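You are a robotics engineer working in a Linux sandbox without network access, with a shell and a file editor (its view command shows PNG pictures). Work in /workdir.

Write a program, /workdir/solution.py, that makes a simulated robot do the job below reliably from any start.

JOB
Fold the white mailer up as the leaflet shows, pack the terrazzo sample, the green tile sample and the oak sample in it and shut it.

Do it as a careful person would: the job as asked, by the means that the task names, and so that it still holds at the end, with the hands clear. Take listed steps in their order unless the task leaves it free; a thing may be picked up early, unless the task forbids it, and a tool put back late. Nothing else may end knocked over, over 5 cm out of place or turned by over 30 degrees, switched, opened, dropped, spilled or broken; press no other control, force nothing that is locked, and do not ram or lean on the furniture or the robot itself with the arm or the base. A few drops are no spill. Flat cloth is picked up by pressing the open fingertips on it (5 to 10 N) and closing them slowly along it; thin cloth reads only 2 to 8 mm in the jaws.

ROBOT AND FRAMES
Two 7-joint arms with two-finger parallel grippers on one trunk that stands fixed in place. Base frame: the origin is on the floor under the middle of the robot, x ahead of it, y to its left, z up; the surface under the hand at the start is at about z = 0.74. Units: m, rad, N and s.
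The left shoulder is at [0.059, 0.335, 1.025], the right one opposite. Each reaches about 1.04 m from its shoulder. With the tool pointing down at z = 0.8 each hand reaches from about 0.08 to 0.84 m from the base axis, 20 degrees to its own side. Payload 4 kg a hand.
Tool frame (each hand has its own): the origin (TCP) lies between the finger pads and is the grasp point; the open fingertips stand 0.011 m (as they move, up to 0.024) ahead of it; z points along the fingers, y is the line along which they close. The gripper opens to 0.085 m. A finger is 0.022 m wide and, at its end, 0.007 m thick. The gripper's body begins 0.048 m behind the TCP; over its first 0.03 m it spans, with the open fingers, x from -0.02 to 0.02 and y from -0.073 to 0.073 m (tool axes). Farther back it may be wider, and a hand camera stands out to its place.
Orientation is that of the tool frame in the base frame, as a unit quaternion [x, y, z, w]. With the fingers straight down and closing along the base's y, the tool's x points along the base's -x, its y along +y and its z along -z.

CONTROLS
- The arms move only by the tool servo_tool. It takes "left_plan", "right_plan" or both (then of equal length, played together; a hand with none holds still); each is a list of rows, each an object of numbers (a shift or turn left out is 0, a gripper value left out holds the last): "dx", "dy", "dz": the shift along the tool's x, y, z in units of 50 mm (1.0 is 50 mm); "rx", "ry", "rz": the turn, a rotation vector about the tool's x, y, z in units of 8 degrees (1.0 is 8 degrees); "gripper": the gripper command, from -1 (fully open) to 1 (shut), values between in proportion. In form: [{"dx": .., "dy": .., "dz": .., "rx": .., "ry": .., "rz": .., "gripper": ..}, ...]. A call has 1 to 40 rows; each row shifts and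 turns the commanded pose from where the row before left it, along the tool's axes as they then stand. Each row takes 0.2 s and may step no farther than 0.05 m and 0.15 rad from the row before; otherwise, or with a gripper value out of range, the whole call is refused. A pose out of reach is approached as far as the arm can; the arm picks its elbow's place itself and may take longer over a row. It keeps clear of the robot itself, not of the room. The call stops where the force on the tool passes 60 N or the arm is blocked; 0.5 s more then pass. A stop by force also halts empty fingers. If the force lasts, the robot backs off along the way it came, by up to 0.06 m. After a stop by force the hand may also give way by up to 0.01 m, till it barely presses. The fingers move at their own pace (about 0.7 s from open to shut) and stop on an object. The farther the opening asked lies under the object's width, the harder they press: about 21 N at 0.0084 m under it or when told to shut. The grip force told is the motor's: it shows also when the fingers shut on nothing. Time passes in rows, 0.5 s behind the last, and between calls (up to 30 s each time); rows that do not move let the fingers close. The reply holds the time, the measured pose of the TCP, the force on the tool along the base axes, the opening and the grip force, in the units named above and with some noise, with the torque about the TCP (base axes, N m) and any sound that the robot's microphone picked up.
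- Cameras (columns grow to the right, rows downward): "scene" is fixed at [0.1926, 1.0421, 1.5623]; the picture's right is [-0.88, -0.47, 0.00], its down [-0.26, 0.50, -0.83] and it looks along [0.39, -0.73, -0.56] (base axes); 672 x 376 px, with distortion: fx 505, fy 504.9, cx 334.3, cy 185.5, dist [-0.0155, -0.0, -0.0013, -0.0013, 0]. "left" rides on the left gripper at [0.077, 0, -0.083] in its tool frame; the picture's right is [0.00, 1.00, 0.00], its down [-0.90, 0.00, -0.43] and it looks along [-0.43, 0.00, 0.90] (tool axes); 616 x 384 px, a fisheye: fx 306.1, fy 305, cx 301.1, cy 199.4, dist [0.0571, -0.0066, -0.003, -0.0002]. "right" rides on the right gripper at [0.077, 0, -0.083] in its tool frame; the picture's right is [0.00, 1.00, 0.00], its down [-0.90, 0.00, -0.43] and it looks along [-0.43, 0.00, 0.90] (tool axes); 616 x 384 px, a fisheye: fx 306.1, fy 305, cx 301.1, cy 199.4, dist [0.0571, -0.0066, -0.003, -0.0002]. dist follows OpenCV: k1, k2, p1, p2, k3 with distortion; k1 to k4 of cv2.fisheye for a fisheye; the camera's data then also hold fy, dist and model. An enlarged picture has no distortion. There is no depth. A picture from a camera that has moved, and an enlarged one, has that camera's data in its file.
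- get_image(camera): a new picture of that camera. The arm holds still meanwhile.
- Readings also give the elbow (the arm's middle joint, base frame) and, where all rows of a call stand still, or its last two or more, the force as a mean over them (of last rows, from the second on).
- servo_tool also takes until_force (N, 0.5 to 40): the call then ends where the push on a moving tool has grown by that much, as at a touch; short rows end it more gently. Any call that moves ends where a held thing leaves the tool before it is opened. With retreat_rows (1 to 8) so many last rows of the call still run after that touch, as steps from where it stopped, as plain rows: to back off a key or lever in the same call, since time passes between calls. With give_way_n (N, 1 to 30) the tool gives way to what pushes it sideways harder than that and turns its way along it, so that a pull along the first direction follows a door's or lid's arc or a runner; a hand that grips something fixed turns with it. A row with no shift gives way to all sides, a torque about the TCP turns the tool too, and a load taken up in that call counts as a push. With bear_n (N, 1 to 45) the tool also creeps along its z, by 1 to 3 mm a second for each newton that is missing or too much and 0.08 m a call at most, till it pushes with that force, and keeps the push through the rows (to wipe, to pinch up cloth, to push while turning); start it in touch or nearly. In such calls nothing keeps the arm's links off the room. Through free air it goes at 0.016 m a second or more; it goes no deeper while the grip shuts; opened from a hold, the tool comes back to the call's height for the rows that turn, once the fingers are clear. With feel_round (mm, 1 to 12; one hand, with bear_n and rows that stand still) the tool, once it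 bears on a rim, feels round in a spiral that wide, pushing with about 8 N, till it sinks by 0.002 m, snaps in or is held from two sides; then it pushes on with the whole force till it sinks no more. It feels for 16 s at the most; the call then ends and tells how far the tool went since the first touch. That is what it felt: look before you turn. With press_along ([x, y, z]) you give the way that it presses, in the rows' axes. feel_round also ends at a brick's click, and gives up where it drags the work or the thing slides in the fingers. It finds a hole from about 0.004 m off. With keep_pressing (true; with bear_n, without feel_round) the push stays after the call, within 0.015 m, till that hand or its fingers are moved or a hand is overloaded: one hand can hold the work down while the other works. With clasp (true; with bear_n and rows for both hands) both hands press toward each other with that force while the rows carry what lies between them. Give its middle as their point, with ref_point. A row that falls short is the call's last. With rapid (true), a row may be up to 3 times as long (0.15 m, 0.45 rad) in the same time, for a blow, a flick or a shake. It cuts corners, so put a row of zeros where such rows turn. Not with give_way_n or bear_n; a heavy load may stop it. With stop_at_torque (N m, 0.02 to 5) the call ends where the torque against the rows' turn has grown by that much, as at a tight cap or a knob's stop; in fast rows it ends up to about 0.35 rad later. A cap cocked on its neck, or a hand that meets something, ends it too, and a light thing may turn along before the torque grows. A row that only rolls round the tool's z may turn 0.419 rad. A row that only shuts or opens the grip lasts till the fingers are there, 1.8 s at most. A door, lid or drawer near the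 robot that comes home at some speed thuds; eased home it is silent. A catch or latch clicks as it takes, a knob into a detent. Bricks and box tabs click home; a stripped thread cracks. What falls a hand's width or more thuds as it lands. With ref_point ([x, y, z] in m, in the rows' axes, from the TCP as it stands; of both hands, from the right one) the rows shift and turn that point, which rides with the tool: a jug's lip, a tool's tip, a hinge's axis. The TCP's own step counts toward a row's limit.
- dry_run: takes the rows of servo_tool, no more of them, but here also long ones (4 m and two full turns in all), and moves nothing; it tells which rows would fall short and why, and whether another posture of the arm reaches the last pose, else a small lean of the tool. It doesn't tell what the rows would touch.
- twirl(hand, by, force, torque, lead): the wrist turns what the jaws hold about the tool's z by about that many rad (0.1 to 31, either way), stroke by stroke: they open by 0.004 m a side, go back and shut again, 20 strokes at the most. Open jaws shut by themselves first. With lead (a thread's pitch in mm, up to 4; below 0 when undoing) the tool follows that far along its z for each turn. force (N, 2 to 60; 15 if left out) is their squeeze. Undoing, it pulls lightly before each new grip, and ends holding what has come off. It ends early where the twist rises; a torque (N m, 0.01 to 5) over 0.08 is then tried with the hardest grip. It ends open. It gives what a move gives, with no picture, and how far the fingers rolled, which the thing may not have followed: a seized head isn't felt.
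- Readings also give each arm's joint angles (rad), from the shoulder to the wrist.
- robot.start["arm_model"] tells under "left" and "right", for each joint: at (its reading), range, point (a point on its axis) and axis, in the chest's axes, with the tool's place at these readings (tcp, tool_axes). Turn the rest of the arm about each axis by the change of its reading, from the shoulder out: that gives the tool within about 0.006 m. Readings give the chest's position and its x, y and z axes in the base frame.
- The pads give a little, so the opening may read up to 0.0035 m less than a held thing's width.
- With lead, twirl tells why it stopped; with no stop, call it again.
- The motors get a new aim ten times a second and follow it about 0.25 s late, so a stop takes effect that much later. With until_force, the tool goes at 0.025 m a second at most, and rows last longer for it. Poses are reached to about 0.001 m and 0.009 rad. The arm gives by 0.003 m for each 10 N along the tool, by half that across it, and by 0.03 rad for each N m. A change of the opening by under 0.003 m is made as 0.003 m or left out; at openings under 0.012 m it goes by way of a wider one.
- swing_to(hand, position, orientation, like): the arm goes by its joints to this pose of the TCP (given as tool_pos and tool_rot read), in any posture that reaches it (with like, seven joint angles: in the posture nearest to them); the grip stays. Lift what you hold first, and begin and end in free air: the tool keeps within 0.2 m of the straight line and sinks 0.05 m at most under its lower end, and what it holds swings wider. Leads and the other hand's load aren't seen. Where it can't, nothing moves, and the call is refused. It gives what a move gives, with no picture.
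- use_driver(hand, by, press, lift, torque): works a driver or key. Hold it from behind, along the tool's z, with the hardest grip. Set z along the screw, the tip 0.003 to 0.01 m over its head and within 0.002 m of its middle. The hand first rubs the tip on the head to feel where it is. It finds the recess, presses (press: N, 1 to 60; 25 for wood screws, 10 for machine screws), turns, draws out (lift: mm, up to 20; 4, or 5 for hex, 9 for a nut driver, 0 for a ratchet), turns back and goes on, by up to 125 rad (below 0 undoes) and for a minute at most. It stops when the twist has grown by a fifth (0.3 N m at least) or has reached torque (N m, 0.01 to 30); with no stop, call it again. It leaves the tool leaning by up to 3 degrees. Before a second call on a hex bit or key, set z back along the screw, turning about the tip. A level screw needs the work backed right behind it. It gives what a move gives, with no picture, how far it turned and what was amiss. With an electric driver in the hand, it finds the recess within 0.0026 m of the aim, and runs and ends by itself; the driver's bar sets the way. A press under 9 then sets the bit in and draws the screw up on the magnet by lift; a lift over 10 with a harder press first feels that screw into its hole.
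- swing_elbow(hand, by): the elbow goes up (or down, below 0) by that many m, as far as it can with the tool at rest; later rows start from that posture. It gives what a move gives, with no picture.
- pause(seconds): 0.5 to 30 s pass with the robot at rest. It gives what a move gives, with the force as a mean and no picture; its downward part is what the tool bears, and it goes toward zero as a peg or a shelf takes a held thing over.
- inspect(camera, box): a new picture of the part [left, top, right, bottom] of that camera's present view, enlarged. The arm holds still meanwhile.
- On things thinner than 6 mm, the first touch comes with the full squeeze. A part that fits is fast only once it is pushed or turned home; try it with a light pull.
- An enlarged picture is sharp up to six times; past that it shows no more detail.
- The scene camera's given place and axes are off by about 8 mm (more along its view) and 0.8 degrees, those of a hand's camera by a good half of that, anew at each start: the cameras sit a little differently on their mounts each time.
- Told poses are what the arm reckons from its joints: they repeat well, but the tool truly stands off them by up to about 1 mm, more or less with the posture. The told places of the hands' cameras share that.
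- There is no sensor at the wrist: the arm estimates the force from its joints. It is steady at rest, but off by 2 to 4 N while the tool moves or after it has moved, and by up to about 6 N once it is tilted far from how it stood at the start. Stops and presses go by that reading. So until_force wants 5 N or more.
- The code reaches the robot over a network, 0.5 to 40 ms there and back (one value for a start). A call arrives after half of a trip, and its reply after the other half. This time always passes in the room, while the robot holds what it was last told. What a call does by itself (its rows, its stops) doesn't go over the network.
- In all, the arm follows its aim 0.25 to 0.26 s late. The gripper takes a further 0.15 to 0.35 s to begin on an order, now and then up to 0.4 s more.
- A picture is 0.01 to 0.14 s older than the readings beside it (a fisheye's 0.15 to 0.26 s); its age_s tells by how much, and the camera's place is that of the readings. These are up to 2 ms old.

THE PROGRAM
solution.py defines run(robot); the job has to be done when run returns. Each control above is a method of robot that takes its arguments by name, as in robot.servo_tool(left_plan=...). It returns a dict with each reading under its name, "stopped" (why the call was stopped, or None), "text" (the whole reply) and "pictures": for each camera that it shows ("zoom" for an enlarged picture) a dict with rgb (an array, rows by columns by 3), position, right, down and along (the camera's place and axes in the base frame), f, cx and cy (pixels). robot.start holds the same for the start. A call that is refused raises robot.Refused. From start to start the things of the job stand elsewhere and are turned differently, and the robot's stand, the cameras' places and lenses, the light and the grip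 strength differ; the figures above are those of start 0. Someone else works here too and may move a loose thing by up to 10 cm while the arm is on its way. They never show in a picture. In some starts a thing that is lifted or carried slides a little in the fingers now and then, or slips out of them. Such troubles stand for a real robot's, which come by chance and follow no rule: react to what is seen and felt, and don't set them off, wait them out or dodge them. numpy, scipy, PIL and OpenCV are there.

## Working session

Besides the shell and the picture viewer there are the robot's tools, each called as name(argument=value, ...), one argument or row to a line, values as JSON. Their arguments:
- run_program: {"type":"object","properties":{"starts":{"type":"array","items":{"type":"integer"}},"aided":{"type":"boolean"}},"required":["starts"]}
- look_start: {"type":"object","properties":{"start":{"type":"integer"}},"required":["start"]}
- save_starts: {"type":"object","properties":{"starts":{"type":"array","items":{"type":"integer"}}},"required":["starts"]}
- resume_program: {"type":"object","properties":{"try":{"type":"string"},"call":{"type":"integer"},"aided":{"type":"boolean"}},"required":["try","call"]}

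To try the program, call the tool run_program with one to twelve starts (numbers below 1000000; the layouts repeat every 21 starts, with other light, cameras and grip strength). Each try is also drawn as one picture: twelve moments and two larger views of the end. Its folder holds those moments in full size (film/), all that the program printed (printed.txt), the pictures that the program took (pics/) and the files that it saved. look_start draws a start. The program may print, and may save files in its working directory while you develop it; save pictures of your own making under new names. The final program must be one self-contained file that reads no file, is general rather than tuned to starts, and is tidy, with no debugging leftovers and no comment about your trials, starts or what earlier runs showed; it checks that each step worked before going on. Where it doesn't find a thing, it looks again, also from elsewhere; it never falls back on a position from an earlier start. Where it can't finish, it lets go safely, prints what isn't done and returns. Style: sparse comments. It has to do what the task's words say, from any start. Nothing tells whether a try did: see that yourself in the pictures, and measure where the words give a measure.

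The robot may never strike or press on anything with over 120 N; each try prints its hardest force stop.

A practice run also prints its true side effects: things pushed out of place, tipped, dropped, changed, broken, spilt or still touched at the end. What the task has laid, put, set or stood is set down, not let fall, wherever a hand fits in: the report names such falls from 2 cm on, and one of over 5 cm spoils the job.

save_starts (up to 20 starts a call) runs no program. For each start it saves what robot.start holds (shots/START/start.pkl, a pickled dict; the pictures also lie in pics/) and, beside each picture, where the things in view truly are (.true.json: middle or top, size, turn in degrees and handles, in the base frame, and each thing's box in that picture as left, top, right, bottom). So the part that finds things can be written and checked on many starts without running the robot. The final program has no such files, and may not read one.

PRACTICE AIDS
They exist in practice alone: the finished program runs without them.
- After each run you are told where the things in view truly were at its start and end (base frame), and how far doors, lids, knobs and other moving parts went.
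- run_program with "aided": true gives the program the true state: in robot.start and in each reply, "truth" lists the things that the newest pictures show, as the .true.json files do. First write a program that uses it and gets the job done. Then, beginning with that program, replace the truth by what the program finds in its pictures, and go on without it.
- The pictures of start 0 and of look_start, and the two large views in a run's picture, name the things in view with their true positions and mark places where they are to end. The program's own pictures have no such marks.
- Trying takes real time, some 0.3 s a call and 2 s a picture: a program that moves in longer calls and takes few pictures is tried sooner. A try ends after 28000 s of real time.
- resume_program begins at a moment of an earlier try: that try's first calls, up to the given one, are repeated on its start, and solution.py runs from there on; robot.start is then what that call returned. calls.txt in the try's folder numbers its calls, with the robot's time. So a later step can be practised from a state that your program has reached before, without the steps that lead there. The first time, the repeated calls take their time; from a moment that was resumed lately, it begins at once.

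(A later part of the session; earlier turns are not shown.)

```bash
cd /workdir && cat src/g_job.py; echo ------; cat dev/dev.py; echo ------; cat dev/common.py; echo -----; cat dev/x0.py dev/x1.py; echo ----; cat dev/l dev/p; cat dev/rec.py
```

```text
# ---------------------------------------------------------------- the job

AHEAD = Place(0, 0, -90, TABLE_Z)
LOOKING_BACK = tip_at((200, 600, 320), axes(-EZ, EY), 85)
OVERVIEWS = [tip_at((210, 490, 440), axes((0, .14, -1), -EY), 85),
             tip_at((340, 560, 380), axes((.1, .35, -1), -EY), 85),
             tip_at((150, 450, 380), axes((-.1, -.1, -1), -EY), 85)]
LATCHED = {'outer': 90, 'top': 92, 'inner': 88, 'front ear': 90, 'back ear': 90}
LOOKS = [tip_at((230, 10, 240), axes((-sin(40), 0, -cos(40)), -EY), 85),
         tip_at((130, -30, 235), axes((-.25, .14, -1), -EY), 85)]


class Job(Hands):
    def __init__(self, robot):
        super().__init__(robot)
        self.eyes = Eyes(self.rig)
        self.edge, self.samples = None, {}

    def views_from(self, place, *poses, sides=HAND):
        views = []
        for pose in poses:
            self.rig.move({side: [place(pose.mirrored(side))] for side in sides})
            views += self.eyes.views(sides)
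        return views

    def first_look(self):
        for side in HAND:
            self.rig.swing(side, AHEAD(OVERVIEWS[0].mirrored(side)))
        for pose in OVERVIEWS:
            views = self.views_from(AHEAD, LOOKING_BACK, pose)
            self.edge = table_edge(views)
            if self.edge and self.eyes.blank(views, calibrate=True):
                self.record('first', views)  #dev
                return
        raise Trouble("the blank or the table's edge was not found")

    def survey(self):
        views = []
        for pose in OVERVIEWS:
            views += self.views_from(AHEAD, pose)
            blank = self.eyes.blank(views)
            self.samples = {name: self.eyes.sample(name, views, blank) for name in SAMPLES}
            if blank and all(self.samples.values()):
                self.M = blank.place
                self.record('survey', views)  #dev
                return
        raise Trouble('the blank or a sample was not found')

    def drag(self, ways, height, still_there):
        """Presses fingertips on a flat thing and takes it along, if it is still where it was seen."""
        poses = {}
        for side, way in ways.items():
            far = max(from_shoulder(way, side), key=np.linalg.norm)
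            lean = np.degrees(np.arcsin(np.clip((np.linalg.norm(far) - 660) / 325, 0, .62)))
            R = axes(lifted(unit(far)) * sin(lean) - EZ * cos(lean), EX)
            poses[side] = [resting(*point[:2], R, 0, TABLE_Z + height) for point in way]

        def over(pose, up):
            return pose.backed(up * .7).shifted(0, 0, up * .3)

        self.rig.move({side: [over(way[0], 220).opened(85), over(way[0], 130).opened(85)] for side, way in poses.items()})
        if still_there(self.eyes.views(ways)):
            self.rig.move({side: [over(way[0], 130), over(way[0], 6)] for side, way in poses.items()}, pace=25)
            self.rig.move({side: [pressing(way[0], side, 14)] for side, way in poses.items()}, pace=4)
            self.feel('pressed')  #dev
            self.rig.move({side: [pressing(pose, side, 14) for pose in way] for side, way in poses.items()}, pace=12)
            self.feel('dragged')  #dev
            self.rig.move({side: [way[-1].shifted(0, 0, 5), over(way[-1], 220)] for side, way in poses.items()})

    def slide_blank(self, stroke):
        across = -90 - stroke[0].toward(stroke[-1], .5).yaw

        def still_there(views):
            seen, match = fit(views, Shape(self.M, {}), {}, (10, 5, 2))
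            print('   still', match, seen.place.distance(self.M))  #dev
            return match > .5 and seen.place.distance(self.M) < 12

        self.drag({side: [place.world(turn(EZ, across) @ (100 * side * EX)) for place in stroke] for side in HAND},
                  CARD, still_there)

    def drag_sample(self, name, goal):
        place = self.samples[name]

        def still_there(views):
            seen = self.eyes.sample(name, views, Shape(self.M, self.angles))
            return seen and seen.distance(place) < 12

        print('drag', name, place.o, goal.o)  #dev
        self.drag({side_of(place.o): [place.o, goal.o]}, SAMPLES[name][2], still_there)

    def arrange(self):
        """Brings the blank square to the table's edge, its front wall overhanging, and the samples within reach."""
        goal = Place(np.clip(480, self.edge + 62, self.edge + 85), 0, -90, TABLE_Z)
        for _ in range(16):
            self.survey()
            if self.M.distance(goal) < 10 and abs(wrap(self.M.yaw - goal.yaw)) < 3:
                swept, names = [], [name for name in SAMPLES if not lies_well(name, self.samples, self.M)]
                if not names:
                    return
            else:
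                strokes, swept, names = plan_slide(self.M, goal, self.samples)
                if not names:
                    self.slide_blank(strokes[0])
                    continue
            blank = [self.M.world(panel) for panel in BLANK]
            self.drag_sample(*plan_drag(names, self.samples, goal, blank, swept, self.edge))
        raise Trouble('the blank and the samples could not be laid out')

    def calibrate(self):
        views = self.views_from(self.M, tip_at((140, 90, 190), axes(-EZ, EY), 85), LOOKS[1].shifted(0, 0, -40), LOOKS[0])
        self.M = self.eyes.blank(views, calibrate=True).place
        self.record('calibrated', views)  #dev
        self.both(HOME)

    def look(self, expected={}, sides=HAND):
        """Updates the mailer's place and angles. expected holds (least, likely, greatest) for creases just worked."""
        views = self.views_from(self.M, *LOOKS, sides=sides)
        self.rig.move({side: [self.M(HOME.mirrored(side))] for side in sides})
        ranges = {name: (angle - 12, angle + 12) for name in ('front', 'back') for angle in [self.angles[name]]
                  if angle > 30 and self.angles['top', 1] < 80}
        ranges.update({name: (low, high) for name, (low, _, high) in expected.items()})
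        guess = Shape(self.M, self.angles).bent({name: likely for name, (_, likely, _) in expected.items()})
        shape, match = follow(views, guess, ranges)
        if match < .55:
            shape, match = max((shape, match), follow(views, locate(views, guess, ranges), ranges), key=lambda found: found[1])
        self.M, self.angles = shape.place, shape.angles
        self.record('look %.2f' % match, views, guess=guess, ranges=ranges)  #dev

    def gripping(self, name, place):
        """The hand's pose on a sample, with its camera clear of the lid and of its own forearm."""
        side = side_of(place.o)

        def awkward(pose):
            bearing = np.degrees(split(pose.R, side)[3])
            camera = self.M.local(pose.p + 100 * pose.R[:, 0])
            return 1000 * (not 5 < bearing < 290) + max(0, 130 - np.hypot(side * camera[0] - 140, camera[1] - 80)) + bearing / 50

        return min((place(tip_at((0, 0, 6), axes(-EZ, end * EX), SAMPLES[name][1])) for end in (1, -1)), key=awkward)

    def pack(self, name, level):
        place, width = self.samples[name], SAMPLES[name][1]
        side = side_of(place.o)
        grip = self.gripping(name, place).opened(85)
        self.rig.go(side, grip.shifted(0, 0, 200), grip.shifted(0, 0, 80))
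        views = self.eyes.views([side])
        place = self.eyes.sample(name, views, Shape(self.M, self.angles))
        self.record('hover', views)  #dev
        grip = self.gripping(name, place).opened(width + 26)
        self.rig.go(side, grip.shifted(0, 0, 30), grip, pace=15)
        grip = grip.opened(width - 9)
        self.rig.go(side, *[grip] * 6)
        print('grip', self.rig.pose(side).opening, self.rig.read(side, 'grip_force'))  #dev
        R = axes(-EZ, -EX)
        here = self.M.local(place.o) * (side, 1, 1)
        down = tip_at((0, -3, max(25, CARD + 16 * level + 7)), R, width).opened(width - 9)
        beside = tip_at((300, -8, 45), R, width).opened(width - 9)
        outward = self.M.R @ EX * side * max(0, 300 - here[0])
        self.rig.go(side, grip.shifted(0, 0, 40), grip.shifted(*outward).shifted(0, 0, 40), self.M(beside.mirrored(side)),
                    pace=20, carrying=True)
        views = self.eyes.views([side])
        held = self.eyes.sample(name, views, Shape(self.M, self.angles), 55)
        print('held', held and (self.M.local(held.o), held.yaw - self.M.yaw), self.rig.pose(side).opening)  #dev
        self.record('held', views)  #dev
        self.go(side, beside.shifted(-60, 0, 60), beside.shifted(-300, 0, 60), pace=20, carrying=True)
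        self.go(side, down.shifted(0, 0, 25), down, pace=8, carrying=True)
        self.note('down')  #dev
        self.go(side, *[down.opened(width + 7)] * 4)
        self.go(side, down.opened(width + 7).shifted(0, 0, 25), beside.shifted(-300, 0, 80).opened(width + 7), pace=10)
        self.go(side, HOME)

    def walls(self):
        self.raise_front()
        self.look({'front': (0, 85, 110), ('front ear', 1): (-40, -15, 20), ('front ear', -1): (-40, -15, 20)})
        self.raise_back()
        self.look({'back': (0, 82, 110)})

    def ears(self, side):
        self.fold_ears(side, (-1, 1))
        self.look({(end, side): (-30, 87, 120) for end in ('front ear', 'back ear')})

    def side(self, side):
        with self.holding(-side, ON_BASE, 25):
            self.curl_side(side)
            self.look({('inner', side): (0, 30, 70)}, [side])
            self.raise_side(side)
        self.look({('outer', side): (0, 40, 80), ('inner', side): (0, 30, 70)})
        with self.holding(-side, *((ON_FLAP, 30) if side > 0 else (ON_WALL, 15))):
            if side > 0:
                self.straighten_walls()
                self.note('straight')  #dev
            print('click', self.roll_side(side))
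        self.angles.update({(part, side): angle for part, angle in LATCHED.items()}, front=89, back=89)
        self.look()

    def fill(self):
        self.lay_lid_back()
        self.look({'lid': (-45, -20, 15)})
        for level, name in enumerate(SAMPLES):
            self.pack(name, level)
            self.look()

    def close(self):
        self.fold_wings()
        self.look({'lid': (-20, 25, 70), ('wing', 1): (0, 84, 110), ('wing', -1): (0, 84, 110)})
        with self.backing():
            self.crease_tuck()
            self.look({'lid': (-20, 25, 70), 'tuck': (0, 49, 90)}, [1])
            self.shut()
        self.look({'lid': (0, 91, 100), 'tuck': (20, 88, 110)})


def run(robot):
    job = Job(robot)
    job.first_look()
    job.arrange()
    job.calibrate()
    job.walls()
    for step in job.ears, job.side:
        for side in HAND:
            step(side)
    job.fill()
    job.close()
------

# ================= dev harness
import builtins, pickle, traceback
_log=open('log.txt','w')
def print(*a):
    _log.write(' '.join(map(str,a))+'\n'); _log.flush()
np.set_printoptions(precision=1,suppress=True,linewidth=200)
TRUTH={}; NCALL=[0]; LOOKLOG=[]
_call=Rig.call
def call(self,name,**a):
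    r=_call(self,name,**a); NCALL[0]+=1
    if name=='get_image':
        for k in (r.get('truth') or []): TRUTH[k['name'].replace('white mailer ','')]=k
    elif name=='servo_tool': TRUTH['stale']=1
    bad=[l for l in r['text'].split('\n') if 'out of reach' in l or 'sound' in l or 'hear' in l or 'click' in l]
    if r['stopped'] or bad: print('   !! call',NCALL[0]+CALL0,name,r['stopped'],bad)
    return r
Rig.call=call
_vinit=View.__init__
def vinit(self,picture,side,mount):
    _vinit(self,picture,side,mount); self.call=NCALL[0]+CALL0
    self.meta={k:v for k,v in picture.items() if k!='rgb'}; self.png=cv2.imencode('.png',picture['rgb'])[1]
View.__init__=vinit
_vf=Job.views_from
def vf(self,*a,**k):
    TRUTH.clear(); return _vf(self,*a,**k)
Job.views_from=vf
TN={'front wall':'front','back wall':'back','lid':'lid','tuck flap':'tuck'}
for s,h in HAND.items():
    for a,b in (('front ear','front ear'),('back ear','back ear'),('lid wing','wing'),('outer wall','outer'),('wall top','top'),('inner wall','inner')): TN[h+' '+a]=(b,s)
PIV={'back wall':(0,51.6),'front wall':(0,-51.6),'left outer wall':(-93.3,0),'right outer wall':(93.3,0)}
def nm(n): return n if isinstance(n,str) else {'front ear':'fe','back ear':'be'}.get(n[0],n[0][0])+'RL'[n[1]<0]
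KNOWN={}
def true_state():
    T=TRUTH; P=[]; Q=[]; m=T.get('white mailer')
    if m: P.append((0,0)); Q.append(m['centre'][:2])
    for k,v in PIV.items():
        if k in T: P.append(v); Q.append(T[k]['pivot'][:2])
    KNOWN.update({TN[k]:v['now'] for k,v in T.items() if k in TN})
    if len(P)<2-bool(m): return None,dict(KNOWN)
    P=np.array(P,float); Q=np.array(Q)*1000; p=P-P.mean(0); q=Q-Q.mean(0)
    a=np.degrees(np.arctan2((p[:,0]*q[:,1]-p[:,1]*q[:,0]).sum(),(p*q).sum()))
    if m: a=m['yaw']+(np.clip(wrap(a-m['yaw']),-.45,.45) if len(P)>2 else 0)
    t=Q.mean(0)-turn(EZ,a)[:2,:2]@P.mean(0)
    return Place(t[0],t[1],a,740),dict(KNOWN)
def angs(A):
    o=[]
    for k in ('front','back','lid','tuck'):
        if abs(A.get(k,0))>=1: o.append('%s=%.0f'%(k[0] if k in('front','back') else k,A[k]))
    for k,t in (('front ear','fe'),('back ear','be'),('outer','o'),('top','t'),('inner','i'),('wing','w')):
        if max(abs(A.get((k,s),0)) for s in HAND)>=1: o.append('%s=%.0f/%.0f'%(t,A.get((k,1),0),A.get((k,-1),0)))
    return ' '.join(o)
def pl(M): return M and '(%.1f %.1f %.1f)'%(M.x,M.y,M.yaw)
def feel(self,tag):
    rig=self.rig; M=self.M
    print('#%d %.0fs'%(NCALL[0]+CALL0,rig.state['time_s']),tag,*['| %s %s o%.0f F%s j%s'%(HAND[s][0],M.local(rig.pose(s).tip()),rig.pose(s).opening,(M.R.T@rig.force(s)).round().astype(int),np.degrees(rig.read(s,'joint angles')[4:]).round().astype(int)) for s in HAND])
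def note(self,tag):
    feel(self,tag)
    if NOTECAMS and self.rig.robot.start.get('truth') is not None:
        TRUTH.clear()
        for c in NOTECAMS: self.rig.picture(c)
        M,A=true_state(); print('      T',pl(M),' '.join('%s=%.0f'%(nm(TN[k]),v['now']) for k,v in TRUTH.items() if k in TN and abs(v['now']-self.angles[TN[k]])>3),'tilt',TRUTH.get('white mailer',{}).get('tilt'))
def record(self,tag,views,guess=None,ranges=None):
    M,A=true_state(); S={k:(v['centre'],v['yaw'],v['tilt']) for k,v in TRUTH.items() if 'sample' in k}
    F={TN[k]:v['now'] for k,v in TRUTH.items() if k in TN}; E=self.M
    err=M and E and np.array([E.x-M.x,E.y-M.y,wrap(E.yaw-M.yaw)])
    print('#%d %.0fs'%(NCALL[0]+CALL0,self.rig.state['time_s']),tag.upper(),pl(E),'err',err,angs(self.angles),'| true:',' '.join('%s=%.0f'%(nm(k),v) for k,v in F.items() if abs(v-self.angles[k])>4),*(['%s%s'%(k[0],np.r_[np.array(v[0])*1000,v[1:]].round().astype(int)) for k,v in S.items()] if tag in('survey','hover','held') or self.angles['lid']<-5 else []))
    if tag in('calibrated',): print('   mounts',self.eyes.mounts,'edge',self.edge)
    with open('looks.pkl','ab') as f:
        pickle.dump(dict(tag=tag,call=NCALL[0]+CALL0,views=[(v.side,v.meta,v.png) for v in views],est=self.M and (self.M.x,self.M.y,self.M.yaw),angles=dict(self.angles),
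            true=M and (M.x,M.y,M.yaw),true_angles=A,seen=list(TRUTH),samples=S,mounts={s:m.copy() for s,m in self.eyes.mounts.items()},white=dict(self.eyes.white),edge=self.edge,
            places={k:p and (p.x,p.y,p.yaw) for k,p in self.samples.items()},guess=guess and ((guess.place.x,guess.place.y,guess.place.yaw),guess.angles),ranges=ranges),f)
def restore(robot):
    J=Job(robot); S=STATE; J.M=Place(*S['est'],740); J.angles.update(S['angles']); J.edge=S['edge']
    J.eyes.mounts={s:np.array(v) for s,v in S['mounts'].items()}; J.eyes.white={s:np.float32(v) for s,v in S['white'].items()}
    J.samples={k:v and Place(*v,740) for k,v in S['places'].items()}
    return J
def cheat(self):
    M,A=true_state(); self.angles.update(A); self.M=M or self.M
NOTECAMS=('scene','right')
Job.note=note; Job.feel=feel; Job.record=record; Job.cheat=cheat
_run=run
def run(robot):
    try: main(robot)
    except Exception: print(traceback.format_exc())
def main(robot): _run(robot)
------

-----

def main(robot):
    J=restore(robot); J.angles.update({'back':82,'lid':0}); J.look()
    for step in J.ears, J.side:
        for side in HAND: step(side)
    J.fill(); J.close()
----
#!/bin/bash
cd /workdir; cat $(ls -d runs/* | tail -1)/log.txt | sed "${1:-s/ ? .*//}; s/ ? .*//" | cut -c1-200
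#!/bin/bash
# p cols width idx... : montage of the last run's pictures by index (0-based among the program's own; negative from the end)
cd /workdir; R=${RUN:-$(ls -d runs/* | tail -1)}
python3 - $R "$@" <<'P'
import sys,glob; sys.path.insert(0,'dev')
from mont import mont
fs=[f for f in sorted(glob.glob(sys.argv[1]+'/pics/*.png')) if '/000_' not in f]
w=int(sys.argv[3]); mont([fs[int(i)] for i in sys.argv[4:]],'tmp/a.png',int(sys.argv[2]),w,int(w*384/640))
P
from chk import *
import json,time
def recs(run):
    f=open(glob.glob('/workdir/runs/%s*/looks.pkl'%run)[0],'rb'); o=[]
    while True:
        try: o.append(pickle.load(f))
        except EOFError: return o
def views(r):
    V=[]
    for side,meta,png in r['views']:
        v=View(dict(meta,rgb=cv2.imdecode(png,1)),side,r['mounts'][side].copy()); v.balance(r['white'][side]); V.append(v)
    return V
TN={'front wall':'front','back wall':'back','lid':'lid','tuck flap':'tuck'}
for s,h in HAND.items():
    for a,b in (('front ear','front ear'),('back ear','back ear'),('lid wing','wing'),('outer wall','outer'),('wall top','top'),('inner wall','inner')): TN[h+' '+a]=(b,s)
def fresh(r): return {TN[k]:r['true_angles'][TN[k]] for k in r['seen'] if k in TN}
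def nm(n): return n if isinstance(n,str) else {'front ear':'fe','back ear':'be'}.get(n[0],n[0][:1])+'RL'[n[1]<0]
def tile(ims,cols,path='/workdir/tmp/a.png'):
    while len(ims)%cols: ims.append(ims[0]*0)
    cv2.imwrite(path,np.vstack([np.hstack(ims[i:i+cols]) for i in range(0,len(ims),cols)])[...,::-1])
def overlay(v,sh,zoom=2):
    im=cv2.resize(np.uint8(v.rgb),None,fx=zoom,fy=zoom,interpolation=cv2.INTER_CUBIC); w,px,st=sh.edges(v)
    if len(w):
        d=steps_across(v,px,st,1.5)[1].max(1)
        for p,k in zip(px,d): cv2.circle(im,tuple(np.round((p+.5)*zoom-.5).astype(int)),1,(0,255,0) if k>.15 else (255,0,0),-1)
    return im
def angs(A): return ' '.join('%s=%.0f'%(nm(k),v) for k,v in A.items() if abs(v)>=2.5)
```

```bash
cd /workdir && cat runs/045_start8/log.txt | cut -c1-210 | grep -v "^   sample" | head -120; grep -n "pressed\|dragged" runs/041_start8/log.txt | cut -c1-200
```

```text
#143 273s LOOK 0.83 (505.6 -3.1 -86.0) err [ 0.6 -1.4  0.3] f=82 b=82 lid=2 fe=-16/-15 | true: 
#147 286s ear | r [ 67.7 -22.6  10.7] o0 F[ 0  2 -2] j[ 45  32 151] | l [-200.     0.5    2.7] o0 F[-4 -5 45] j[ 49  36 123]
      T (504.8 -1.8 -86.3) feR=144 tilt 0
#153 305s ear | r [67.9 21.8 10.5] o0 F[ 0 -1  0] j[ 42  38 155] | l [-200.     0.5    2.7] o0 F[-4 -5 45] j[ 49  36 123]
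      T (504.9 -1.8 -86.2) beR=143 feR=85 tilt 0
#169 330s LOOK 0.81 (505.5 -3.1 -85.9) err [ 0.5 -1.1  0.4] f=83 b=78 lid=2 fe=85/-15 be=85/-1 w=1/0 | true: 
#173 348s ear | r [201.2  -0.7   2.5] o0 F[ 2 -3 42] j[ 53  47 132] | l [-65.4 -22.5  12.9] o0 F[-3 -4  4] j[ 43  13 145]
      T (504.8 -1.8 -86.3) feL=148 tilt 0
#179 367s ear | r [201.1  -0.7   2.5] o0 F[ 2 -3 42] j[ 53  47 132] | l [-65.1  22.7  12.5] o0 F[-4 -5  4] j[ 42  21 148]
      T (504.8 -1.8 -86.3) beL=147 feL=87 tilt 0
#195 391s LOOK 0.77 (505.3 -3.1 -86.0) err [ 0.3 -1.1  0.3] f=82 b=77 lid=2 fe=85/87 be=85/87 w=2/0 | true: 
#199 407s preload | r [204.8 -25.7   2.1] o61 F[4 0 2] j[ 55  47 123] | l [-24.3  -8.4   3.1] o0 F[-2 -3 23] j[ 50  48 102]
      T (504.8 -1.8 -86.3)  tilt 0
#202 411s curled | r [167.9 -25.7  73.5] o61 F[ 4 -1  5] j[ 43  46 139] | l [-24.3  -8.4   3.1] o0 F[-2 -3 23] j[ 50  48 102]
      T (504.8 -1.8 -86.3) iR=55 tR=12 tilt 0
#213 422s LOOK 0.73 (505.4 -2.8 -86.0) err [ 0.6 -1.   0.3] f=83 b=77 lid=2 fe=85/87 be=84/87 o=1/0 t=-1/-1 i=28/-1 w=2/0 | true: 
#214 426s hook | r [203.7 -21.7  39.8] o48 F[-1  0 -1] j[ 41  48 158] | l [-23.8  -8.4   3.1] o0 F[-1 -3 23] j[ 50  48 102]
      T (504.8 -1.8 -86.3) iR=24 tR=4 tilt 0
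#217 428s 30 | r [165.3 -22.3  89.7] o48 F[ 1  1 -2] j[ 37  47 152] | l [-23.8  -8.4   3.1] o0 F[-1 -3 23] j[ 50  48 102]
      T (504.8 -1.8 -86.3) iR=40 tR=10 oR=19 tilt 0
#220 432s side | r [ 45.1 -22.2 129.9] o48 F[ 0  2 -1] j[ 36  39 139] | l [-23.8  -8.4   3.1] o0 F[-1 -3 23] j[ 50  48 102]
      T (504.8 -1.8 -86.3) iR=46 tR=12 oR=81 tilt 0
#235 451s LOOK 0.76 (505.6 -3.2 -85.9) err [ 0.8 -1.3  0.1] f=82 b=77 lid=2 fe=85/87 be=85/87 o=42/0 t=-1/-1 i=30/-1 w=2/0 | true: iR=24 tR=4
#244 485s straight | r [198.8 -40.8 211.3] o85 F[-1  2  0] j[ 40  76 130] | l [-199.1   -1.5    2.8] o0 F[-2 -4 30] j[ 45  34 126]
      T (504.2 -2.0 -86.4) iR=24 tR=4 front=88 back=83 tilt 0
   !! call 251 servo_tool stopped in row 3 (right hand): the held thing left the tool; the commanded pose is now the measured one []
#253 504s F36 | r [90.3 18.1 13.9] o9 F[ 2 -4 38] j[97 46 67] | l [-199.6   -1.7    2.4] o0 F[-2 -6 39] j[ 45  34 126]
      T (504.0 -2.2 -86.3) oR=90 iR=115 beR=90 tR=65 feR=90 back=82 front=87 tilt 0
   !! call 256 servo_tool None ['heard: click']
#256 505s F44 | r [90.4 18.2 12.1] o10 F[ 2 -3 43] j[98 46 66] | l [-199.6   -1.7    2.4] o0 F[-2 -6 39] j[ 45  34 126]
      T (504.0 -2.2 -86.3) oR=90 iR=98 beR=90 tR=82 feR=90 back=83 front=87 tilt 0
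click True
#272 525s LOOK 0.60 (505.9 -3.8 -85.8) err [ 0.9 -1.8  0.5] f=89 b=88 lid=2 fe=85/87 be=85/86 o=91/0 t=92/-1 i=87/-1 w=2/0 | true: beR=89 feR=89
#276 535s preload | r [25.9 -8.6  3.1] o0 F[ 1  2 23] j[ 59  54 106] | l [-205.6  -24.     2.3] o62 F[-6  0  5] j[ 48  38 117]
      T (505.0 -2.2 -86.3) feR=89 tilt 0
#279 539s curled | r [25.9 -8.6  3.1] o0 F[ 1  2 23] j[ 59  54 106] | l [-166.2  -24.2   72.6] o62 F[-4 -4  6] j[ 37  34 133]
      T (505.0 -2.2 -86.3) iL=68 feR=89 tL=6 tilt 0
#290 551s LOOK 0.65 (505.3 -4.0 -85.9) err [ 0.3 -1.8  0.3] f=78 b=88 lid=2 fe=85/88 be=85/86 o=91/0 t=92/-1 i=87/37 w=2/0 | true: front=88 feR=89 beR=89
#291 555s hook | r [25.7 -7.8  3.1] o0 F[ 1  2 23] j[ 59  54 106] | l [-197.1  -20.    44.3] o48 F[-2 -2  3] j[ 35  30 154]
      T (505.0 -2.2 -86.3) front=88 feR=89 tilt 0
#294 557s 30 | r [25.7 -7.8  3.1] o0 F[ 1  2 23] j[ 59  54 106] | l [-157.8  -20.3   90.7] o48 F[-3 -3  3] j[ 31  30 148]
      T (505.0 -2.2 -86.3) front=88 iL=54 feR=89 tL=7 oL=18 tilt 0
#297 561s side | r [25.7 -7.8  3.1] o0 F[ 1  2 23] j[ 59  54 106] | l [-38.8 -19.9 124.7] o48 F[-4 -3  4] j[ 29  24 136]
      T (505.0 -2.2 -86.2) front=88 iL=61 feR=89 tL=9 tilt 0
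#312 580s LOOK 0.52 (505.4 -3.8 -85.8) err [ 0.4 -1.8  0.5] f=89 b=88 lid=2 fe=85/88 be=85/87 o=91/42 t=92/-1 i=87/38 w=2/0 | true: beR=89 feR=89
#320 609s F36 | r [ 86.7 -15.7  72.1] o0 F[ 0  1 11] j[ 47  50 125] | l [-90.3  18.1  13.6] o9 F[-4 -4 44] j[89 36 59]
      T (504.9 -2.1 -86.3) oL=90 iL=116 beL=90 tL=64 feR=90 tilt 0
   !! call 323 servo_tool None ['heard: click']
#323 610s F44 | r [ 86.7 -15.7  72.1] o0 F[ 1  1 11] j[ 47  50 125] | l [-90.4  18.   11.2] o10 F[-6 -3 50] j[88 36 59]
      T (505.0 -2.0 -86.3) oL=90 iL=96 tL=85 feR=90 tilt 0
click True
#339 628s LOOK 0.51 (505.6 -4.3 -86.5) err [ 0.2 -1.3  0.2] f=90 b=89 lid=2 fe=85/88 be=85/86 o=91/91 t=93/92 i=87/87 w=2/0 | true: feR=89
#344 645s bent | r [ 51.5 147.8 163.6] o3 F[-2  2  2] j[-17  89  57] | l [-85.4 -16.2  72. ] o0 F[ 0 -1 18] j[ 38  39 120]
      T (505.7 -3.0 -86.5) beL=90 lid=-41 tilt 0
#360 670s LOOK 0.59 (511.2 -4.0 -86.0) err [ 5.2 -1.   0.3] f=86 b=93 lid=-25 fe=84/88 be=85/87 o=90/91 t=93/92 i=87/87 w=2/0 | true: feR=89 t[ 736 -310  748   81    0] g[ 598 -368  748  170    0] o[734 315 748
#363 677s HOVER (511.2 -4.0 -86.0) err [ 5.4 -1.   0.4] f=86 b=93 lid=-25 fe=84/88 be=85/87 o=90/91 t=93/92 i=87/87 w=2/0 | true: feR=89 beR=89 t[ 736 -310  748   81    0] g[ 598 -368  748  170    0] o[734 315 
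grip 52.0 25.3
held None 52.0
#368 685s HELD (511.2 -4.0 -86.0) err [ 5.4 -1.   0.4] f=86 b=93 lid=-25 fe=84/88 be=85/87 o=90/91 t=93/92 i=87/87 w=2/0 | true: feR=89 beR=89 t[ 522 -303  788   94    0] g[ 598 -368  748  170    0] o[734 315 7
#370 692s down | r [-1.4 -4.9 26. ] o52 F[-1 -1 -3] j[35 55 33] | l [-198.4  -45.1  209.2] o85 F[ 1 -1  2] j[ 30  68 128]
      T (509.6 -1.6 -87.2) front=89 back=89 lid=-21 feR=89 beR=89 tilt 1
#384 706s LOOK 0.58 (512.8 -2.9 -86.8) err [ 0.7 -1.1  0.3] f=89 b=89 lid=-21 fe=84/88 be=85/87 o=90/91 t=93/93 i=87/87 w=1/0 | true: beR=89 feR=89 t[506  -4 751  95   0] g[ 598 -368  748  170    0] o[734 315 7
#387 710s HOVER (512.8 -2.9 -86.8) err [ 0.6 -1.1  0.2] f=89 b=89 lid=-21 fe=84/88 be=85/87 o=90/91 t=93/93 i=87/87 w=1/0 | true: beR=89 feR=89 t[506  -4 751  95   0] g[ 598 -368  748  170    0] o[734 315 748 1
grip 50.4 24.0
held (array([301. ,  -9.9,   0. ]), np.float64(176.75478559530686)) 50.4
#392 719s HELD (512.8 -2.9 -86.8) err [ 0.6 -1.1  0.2] f=89 b=89 lid=-21 fe=84/88 be=85/87 o=90/91 t=93/93 i=87/87 w=1/0 | true: beR=89 feR=89 t[506  -4 751  95   0] g[ 520 -301  787   93    0] o[734 315 748 17
#394 726s down | r [-2.  -4.5 27.8] o50 F[-1  0 -2] j[35 56 32] | l [-196.9  -45.3  209.1] o85 F[ 0 -3  2] j[ 28  67 130]
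      T (512.2 -1.8 -87.0) feR=89 tilt 0
#408 739s LOOK 0.56 (513.2 -3.1 -86.7) err [ 0.3 -1.3  0.3] f=90 b=89 lid=-21 fe=84/88 be=85/86 o=90/91 t=93/93 i=87/87 w=1/0 | true: beR=89 feR=89 t[506  -4 751  95   0] g[507  -1 767  93   0] o[734 315 748 17
#411 747s HOVER (513.2 -3.1 -86.7) err [ 0.4 -1.3  0.3] f=90 b=89 lid=-21 fe=84/88 be=85/86 o=90/91 t=93/93 i=87/87 w=1/0 | true: beR=89 feR=89 t[506  -4 751  95   0] g[507  -1 767  93   0] o[734 315 748 171   
grip 52.0 23.9
held None 52.0
#416 756s HELD (513.2 -3.1 -86.7) err [ 0.4 -1.3  0.3] f=90 b=89 lid=-21 fe=84/88 be=85/86 o=90/91 t=93/93 i=87/87 w=1/0 | true: beR=89 feR=89 t[506  -4 751  95   0] g[507  -1 767  93   0] o[487 290 786  94   0
#418 763s down | r [198.1 -41.7 211.3] o85 F[-1  1 -1] j[ 39  75 131] | l [ 2.4 -5.  41.7] o52 F[ 1 -3  1] j[27 56 30]
      T (512.8 -1.8 -87.0)  tilt 0
#432 778s LOOK 0.56 (513.4 -3.0 -86.7) err [ 0.6 -1.2  0.3] f=90 b=89 lid=-21 fe=85/88 be=85/85 o=91/91 t=93/93 i=87/87 w=1/-0 | true: beR=89 feR=89 t[506  -4 751  95   0] g[507  -1 767  93   0] o[509  -9 783  
#434 784s pinched | r [115.6  75.2 128.8] o3 F[ 0  2 -1] j[ 18 103  64] | l [-114.8   74.8  128.5] o3 F[-1 -2  3] j[10 95 60]
      T (512.8 -1.6 -87.0)  tilt 0
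#437 788s wings | r [ 79.1  17.4 134.8] o3 F[3 2 0] j[ 14  53 -41] | l [-79.1  17.5 134. ] o3 F[-1 -1  2] j[  7  52 -43]
      T (511.6 -2.0 -86.6) wL=95 wR=94 lid=-3 tilt 0
#440 795s lowered | r [ 80.8 -18.1  92.4] o3 F[ 1 -2  2] j[ 31 -32 -96] | l [-80.4 -17.6  92.1] o3 F[-3  0  4] j[ 111   81 -159]
      T (513.2 -3.0 -86.9) wL=91 wR=91 lid=44 tilt 0
#455 821s LOOK 0.31 (513.4 -5.0 -86.5) err [ 0.6 -1.8  0.3] f=90 b=91 lid=29 tuck=1 fe=84/88 be=85/86 o=91/90 t=93/94 i=87/87 w=87/87 | true: feR=89
#460 852s bent | r [ 54.2 -33.9 137.6] o3 F[-1 -1 -4] j[-44  52  89] | l [-36.   61.4  45.8] o0 F[ 0 -2  0] j[ 33  95 -43]
      T (513.4 -4.0 -86.5) tuck=92 tilt 1
#472 877s LOOK 0.44 (511.8 -6.9 -86.1) err [ 0.8 -3.1  0.1] f=90 b=92 lid=27 tuck=51 fe=85/88 be=85/86 o=91/89 t=93/93 i=87/87 w=88/87 | true: 
#474 892s squeezed | r [ 11.7 -14.4 109.2] o48 F[ 0 -2  4] j[31 47 32] | l [-37.5  63.3  46.1] o0 F[ 3 -1  2] j[ 33  95 -43]
      T (511.2 -3.8 -86.3) tuck=108 lid=45 tilt 0
#477 894s entered | r [ 12.3 -20.9  90.9] o48 F[-1  0  4] j[52 27  3] | l [-37.6  63.3  46. ] o0 F[ 3 -1  2] j[ 33  95 -43]
      T (511.2 -3.8 -86.3) tuck=111 lid=59 feR=89 tilt 0
#481 899s pressed | r [ 12.1 -42.   70.9] o70 F[-1  1  4] j[26 52 37] | l [-37.6  63.4  46.1] o0 F[3 0 2] j[ 33  95 -43]
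      T (511.0 -3.8 -86.3) lid=90 tuck=89 feR=90 tilt 0
#496 928s LOOK 0.63 (511.6 -7.1 -86.1) err [ 0.6 -3.3  0.2] f=90 b=91 lid=84 tuck=91 fe=86/88 be=86/85 o=92/89 t=93/93 i=87/87 w=88/87 | true: lid=91
8:#20 29s pressed | r [99.1 33.2  3. ] o0 F[-1 -3 12] j[ 12  51 -32] | l [-101.1   48.4    2.6] o0 F[ 1 -1 14] j[ 11  48 -31]
9:#21 33s dragged | r [ 95.5 -24.6   3.2] o0 F[ 1  5 10] j[ 12  42 -36] | l [-101.4   17.9    2.8] o0 F[ 1  4 12] j[ 12  44 -35]
16:#31 54s pressed | r [305.6 107.6  16.2] o0 F[-2 -4 12] j[ 10  50 -10] | l [-212.3   -5.2  441. ] o85 F[ 2  0 -2] j[ 23  97 147]
17:#32 56s dragged | r [365.2 106.8  16.2] o0 F[-5  1 12] j[10 50 -4] | l [-212.4   -5.1  440.9] o85 F[0 0 0] j[ 23  97 147]
24:#42 77s pressed | r [206.1 -22.7 439.4] o85 F[ 0  0 -2] j[ 22  97 147] | l [-302.8  301.9   18.2] o0 F[ 1 -2  9] j[11 52 -7]
25:#43 79s dragged | r [206.1 -22.5 439.2] o85 F[-1  0 -2] j[ 22  97 147] | l [-309.3  245.    18.5] o0 F[0 2 6] j[12 40 -9]
32:#53 99s pressed | r [183.2 311.4  11.6] o0 F[0 0 0] j[ 12  40 -19] | l [-212.3   -4.1  440.4] o85 F[ 1 -1  1] j[ 23  97 147]
33:#54 102s dragged | r [254.3 216.2  13. ] o0 F[-1  1  1] j[ 13  23 -17] | l [-212.3   -4.1  440.4] o85 F[ 1 -1  2] j[ 23  97 147]
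40:#64 122s pressed | r [366.5 105.1  16.2] o0 F[-1  0 14] j[13 50 -6] | l [-212.4   -4.8  440.6] o85 F[ 2 -1  2] j[ 23  97 147]
41:#65 123s dragged | r [369.1  83.4  16.2] o0 F[-2  2 12] j[13 47 -6] | l [-212.4   -4.6  440.5] o85 F[1 0 2] j[ 23  97 147]
```

```bash
cd /workdir && cat dev/mock.py; cat dev/chk.py | head -80; cat dev/t9.py; cp -r src tmp/src_045
```

```text
# runs the folding sequence on a mock robot: reach, wrist ranges, low footprint, hand-hand distance
from chk import *
import chk
class Mock:
    def __init__(s):
        s.P={h:Pose(vec(*AM[h]['tcp'])*1000+(0,0,1025),np.array(AM[h]['tool_axes']).T,85) for h in AM}; s.q={h:np.array(AM[h]['at']) for h in AM}; s.t=0; s.start=s.reply(); s.log=[]; s.tag=''
    def reply(s):
        r={'text':'heard: click','stopped':None,'time_s':s.t}
        for h,p in s.P.items(): r.update({h+'_tool_pos':p.p/1000,h+'_tool_rot':Rotation.from_matrix(p.R).as_quat(),h+'_opening':p.opening/1000,h+'_wrist_force':np.zeros(3),h+'_grip_force':20})
        return r
    def pause(s,seconds): s.t+=seconds; return s.reply()
    def servo_tool(s,**k):
        plans={h:k[h+'_plan'] for h in AM if h+'_plan' in k}; n=len(next(iter(plans.values()))); assert 1<=n<=40
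        for i in range(n):
            for h,pl in plans.items():
                r=pl[i]; p=s.P[h]; d=vec(r['dx'],r['dy'],r['dz'])*50; w=vec(r['rx'],r['ry'],r['rz'])*8
                assert np.linalg.norm(d)<=50 and np.linalg.norm(w)<=8.59,(d,w)
                s.P[h]=Pose(p.p+p.R@d,p.R@Rotation.from_rotvec(w,degrees=True).as_matrix(),42.5*(1-r['gripper']))
            s.log.append((s.tag,dict(s.P),set(plans)))
        s.t+=.2*n+.5; return s.reply()
def wrapm(name,after=None):
    f=getattr(Job,name)
    def g(self,*a,**k):
        old=self.rig.robot.tag; self.rig.robot.tag=name+str(a[0] if a else ''); r=f(self,*a,**k); self.rig.robot.tag=old
        if after: self.angles.update(after(*a))
        return r
    setattr(Job,name,g)
for n,f in dict(raise_front=lambda:{'front':85},raise_back=lambda:{'back':80},fold_ears=lambda s:{('front ear',s):87,('back ear',s):87},
   curl_side=lambda s:{('outer',s):0,('top',s):1,('inner',s):34},raise_side=lambda s:{('outer',s):40},straighten_walls=lambda:{'front':85,'back':85},
   roll_side=lambda s:{('outer',s):90,('top',s):93,('inner',s):86,'back':89,'front':89},lay_lid_back=lambda:{'lid':-20},crease_tuck=lambda:{'tuck':49},
   fold_wings=lambda:{'lid':23,('wing',1):84,('wing',-1):84},shut=None,pack=None).items(): wrapm(n,f)
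Job.note=Job.feel=Job.record=Job.cheat=lambda *a:None
Eyes.views=lambda s,sides=HAND:[]
def analyse(log,M,every=2):
    q={h:np.array(AM[h]['at']) for h in AM}; res={}; low=[]
    for i,(tag,P,moved) in enumerate(log):
        if i%every: continue
        R=res.setdefault(tag,dict(miss=0,j4=999,j6=0,j6min=999,j7=0,hands=999)); G={}
        for h in AM:
            G[h]=np.concatenate([v[::3] for v in gripper(P[h].opening).values()])@P[h].R.T+P[h].p
            if h in moved or i==0:
                q[h],e=ik(h,P[h],q[h]); d=np.degrees(q[h]); R['miss']=max(R['miss'],e); R['j4']=min(R['j4'],d[3]); R['j6']=max(R['j6'],abs(d[5])); R['j6min']=min(R['j6min'],d[5]); R['j7']=max(R['j7'],abs(d[6]))
            L=M.local(G[h])
            if not tag.startswith('pack'): low.append(L[L[:,2]<24])
        R['hands']=min(R['hands'],cKDTree(G['left'][::3]).query(G['right'][::3])[0].min())
    for t,R in res.items(): print('%-18s'%t,' '.join('%s %.0f'%kv for kv in R.items()))
    return np.concatenate(low)
if __name__=='__main__':
    M=Place(float(sys.argv[1]),0,-90,740); r=Mock(); J=Job(r); J.M=M
    J.samples={'terrazzo':Place(700,-230,20,740),'green tile':Place(600,-420,70,740),'oak':Place(700,300,-50,740)}
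    Eyes.sample=staticmethod(lambda n,*a:J.samples[n])
    J.views_from(AHEAD,LOOKING_BACK,*OVERVIEWS,OVERVIEWS[0]); J.both(HOME)
    J.fold_up(); J.fill(); J.close(); print('time',r.t)
    low=analyse(r.log,M,3)
    for x0 in range(120,360,20):
        m=(abs(low[:,0])>=x0)&(abs(low[:,0])<x0+20)
        if m.any(): print(x0,'Y %.0f..%.0f zmin %.0f'%(low[m,1].min(),low[m,1].max(),low[m,2].min()))
    print(low[:,1].max())
# offline clearance + reach checker
import sys, pickle, glob, numpy as np, cv2
src=''.join(open(f).read()+'\n' for f in sorted(glob.glob('/workdir/src/*.py')))
exec(src)
np.set_printoptions(precision=1,suppress=True,linewidth=200)
AM=pickle.load(open('/workdir/shots/0/start.pkl','rb'))['arm_model']
def fk(h,q):
    m=AM[h]; R=np.eye(3); t=vec(0,0,1025); P=[];W=[]
    for a,p,w,x in zip(m['at'],m['point'],m['axis'],q):
        p=vec(*p)*1000; P.append(R@p+t); W.append(R@unit(w)); Q=turn(w,np.degrees(x-a)); t=t+R@(p-Q@p); R=R@Q
    return R@vec(*m['tcp'])*1000+t,R@np.array(m['tool_axes']).T,np.array(P),np.array(W)
def ik(h,pose,q):
    m=AM[h]; lo,hi=np.array(m['range']).T; q=np.array(q,float); q0=np.array(m['at'])
    for it in range(300):
        p,R,P,W=fk(h,q); e=np.r_[(pose.p-p)/300,Rotation.from_matrix(pose.R@R.T).as_rotvec()]
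        J=np.r_[np.cross(W,p-P).T/300,W.T]; Ji=J.T@np.linalg.inv(J@J.T+1e-3*np.eye(6))
        pref=-.03*(q-q0)*np.array([0,0,1,0,0,0,0])-1.0*(np.maximum(q-(hi-.2),0)+np.minimum(q-(lo+.2),0))*np.array([1,1,1,0,1,1,1])
        d=Ji@e+(np.eye(7)-np.linalg.pinv(J)@J)@pref*(it<200); d*=min(1,.15/max(abs(d).max(),1e-9))
        q=np.clip(q+d,lo,hi)
        if np.linalg.norm(e)<1e-3 and abs(d).max()<2e-3: break
    return q,np.linalg.norm(e)*300
def boxpts(c,half,R=np.eye(3),d=3):
    g=[np.linspace(-h,h,max(2,int(2*h/d)+1)) for h in half]; X=np.stack(np.meshgrid(*g),-1).reshape(-1,3)
    X=X[(np.abs(np.abs(X)-half)<1e-6).any(1)]; return X@R.T+c
def link(a,b,r,hx):
    a=vec(0,*a);b=vec(0,*b); return boxpts((a+b)/2,vec(hx,r,np.linalg.norm(b-a)/2+r*.6),axes(b-a,EX))
_c={}
def gripper(w):
    w=round(w)
    if w in _c: return _c[w]
    z=reach(w); h=w/2; P={}
    a=np.arcsin((h-5.5)/57.2); kn=(np.interp(w,[0,25,51,85],[57,61,63,65]),np.interp(w,[0,25,51,85],[-68,-74,-82,-93]))
    for s in (1,-1):
        P['pad%+d'%s]=boxpts(vec(0,s*(h+3.2),z-18.7),vec(11,3.2,18.7),d=1.6)
        P['bk%+d'%s]=boxpts(vec(0,s*(h+9.7),z-24),vec(7.5,3.2,17.5),d=2)
        m=lambda y,zz:(s*y,zz)
        P['knk%+d'%s]=np.r_[link(m(h+8,z-45),m(h+24,z-52),6,14),link(m(h+24,z-52),m(*kn),6,8),link(m(h+7.7,z-46),m(13.2,-83),6,18),link(m(*kn),m(30,-90),6,6)]
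    t=np.linspace(0,6.28,50); cyl=lambda r,z0,z1:np.concatenate([np.c_[r*np.cos(t),r*np.sin(t),t*0+zz] for zz in np.arange(z0,z1+1,6)])
    P['body']=np.r_[boxpts(vec(0,0,-76),vec(12,17,27)),boxpts(vec(0,0,-88),vec(12,43,15)),cyl(37.5,-165,-103),cyl(46,-340,-165)]
    P['box']=boxpts(vec(-45,0,-107),vec(12,17,21))
    P['cam']=np.r_[boxpts(vec(83,0,-100),vec(14,14,14),turn(EY,-25.5)),boxpts(vec(55,0,-115),vec(20,8,5),turn(EY,-25.5)),boxpts(vec(60,0,-156),vec(21,45,20),d=5)]
    _c[w]=P; return P
def slab(P,poly):
    poly=np.array(poly,float); a=poly; b=np.roll(poly,-1,0); e=b-a
    q=P[:,None,:2]-a; t=np.clip((q*e).sum(2)/(e*e).sum(1),0,1); d=np.linalg.norm(q-t[...,None]*e,axis=2).min(1)
    cr=e[:,0]*q[...,1]-e[:,1]*q[...,0]; ins=(cr>=0).all(1)|(cr<=0).all(1); d=np.where(ins,-d,d); dz=np.abs(P[:,2]-1.5)-1.5
    return np.where((d<0)&(dz<0),np.maximum(d,dz),np.hypot(np.maximum(d,0),np.maximum(dz,0)))
from scipy.spatial import cKDTree
Q={h:AM[h]['at'] for h in AM}
def nm(n): return n if isinstance(n,str) else n[0].replace(' ','')+'RL'[n[1]<0]
def check(tag,angles,poses,M=Place(530,0,-90,740),lim=6,extra={}):
    F=fold(angles); out=[]; cl={}
    for s,pose in poses.items():
        h=HAND[s]; q,e=ik(h,M(pose),Q[h]); Q[h]=q; _,_,P,_=fk(h,q)
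        out.append('%s[j4 %d j6 %d j7 %d%s]'%(h[0],*np.degrees(q[[3,5,6]]),' MISS %d'%e if e>1 else ''))
        G={k:v@pose.R.T+pose.p for k,v in gripper(pose.opening).items()}
        arm=np.concatenate([np.linspace(P[i],P[j],12) for i,j in((3,5),(1,3))]); cl[s]=(np.concatenate(list(G.values())),M.local(arm))
        for k,v in G.items():
            if v[:,2].min()<lim: out.append('%s/table %.0f'%(k,v[:,2].min()))
            for n,(R,t) in F.items():
                L=(v-t)@R
                if abs(R[2,2])>.999 and abs(t[2])<.1 and k[:3]!='pad' or np.abs(L[:,2]-1.5).min()>=lim+2: continue
                L=L[np.abs(L[:,2]-1.5)<lim+2]; d=slab(L,PANELS[n][3]).min()
                if d<lim: out.append('%s/%s %.1f'%(k,nm(n),d))
            for n,(c,half) in extra.items():
                d=np.abs(v-c)-half; d=np.where((d<0).all(1),d.max(1),np.linalg.norm(np.maximum(d,0),axis=1)).min()
                if d<lim: out.append('%s/%s %.1f'%(k,n,d))
    if len(cl)==2:
        d=cKDTree(cl[1][0]).query(cl[-1][0])[0].min(); d2=min(cKDTree(cl[s][1]).query(cl[-s][0])[0].min()-46 for s in cl)
        out.append('hands %.0f arm %.0f'%(d,d2))
    print(tag,' '.join(out))
from t7 import *
PO=json.load(open('/workdir/tmp/poses.json'))
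rng=np.random.default_rng(int(sys.argv[1])); J=float(sys.argv[2])
img=np.full((5*260,5*390,3),255,np.uint8)
for n,T in L.items():
    ox,oy=(n%5)*390+195,(n//5)*260+255
    px=lambda P:np.c_[ox-P[:,1]*.3,oy-(P[:,0]-250)*.3].astype(np.int32)
    M=Place(PO[str(n)][0]*1000,PO[str(n)][1]*1000,np.degrees(PO[str(n)][2]),740)
    edge=435 if n in (3,8,10,11,14,15,16,20) else 388
    B=Place(max(edge+60,min(edge+85,480)),0,-90,740)
    for p in BLANK: cv2.polylines(img,[px(M.world(p))],True,(90,90,90)); cv2.polylines(img,[px(B.world(p))],True,(255,200,200))
    S={k[:-7]:Place(v['centre'][0]*1000+rng.normal()*J,v['centre'][1]*1000+rng.normal()*J,v['yaw'],740) for k,v in T.items() if 'sample' in k}
    C={'t':(180,180,255),'g':(0,160,0),'o':(0,130,255)}
    for k,P in S.items(): cv2.polylines(img,[px(rim(k,P))],True,C[k[0]])
    out=[]
    for it in range(10):
        there=M.distance(B)<8 and abs(wrap(M.yaw-B.yaw))<3
        if there: sw=[]; names=[k for k in S if not lies_well(k,S,B)]
        else:
            st,sw,names=plan_slide(M,B,S)
            if not names: out.append('slide x%d'%len(st)); M=B; continue
        if not names: break
        sur=(B,[M.world(p) for p in BLANK],sw,edge); k,G=plan_drag(names,S,*sur); P=S[k]; d=G.o-P.o
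        rub=[c for c,g in drag_options(k,S,*sur) if g.distance(G)<1][0]-100; S[k]=G
        cv2.polylines(img,[px(np.array([P.o,S[k].o]))],False,(0,0,255)); out.append('%s %s r%.1f'%(k[0],d[:2].round(),(rub-np.linalg.norm(d))/60))
    for k,P in S.items(): cv2.fillPoly(img,[px(rim(k,P))],C[k[0]])
    cv2.putText(img,str(n),(ox-190,oy-10),0,.6,(0,0,0),2)
    print(n,' | '.join(out))
cv2.imwrite('/workdir/tmp/a.png',img)
```

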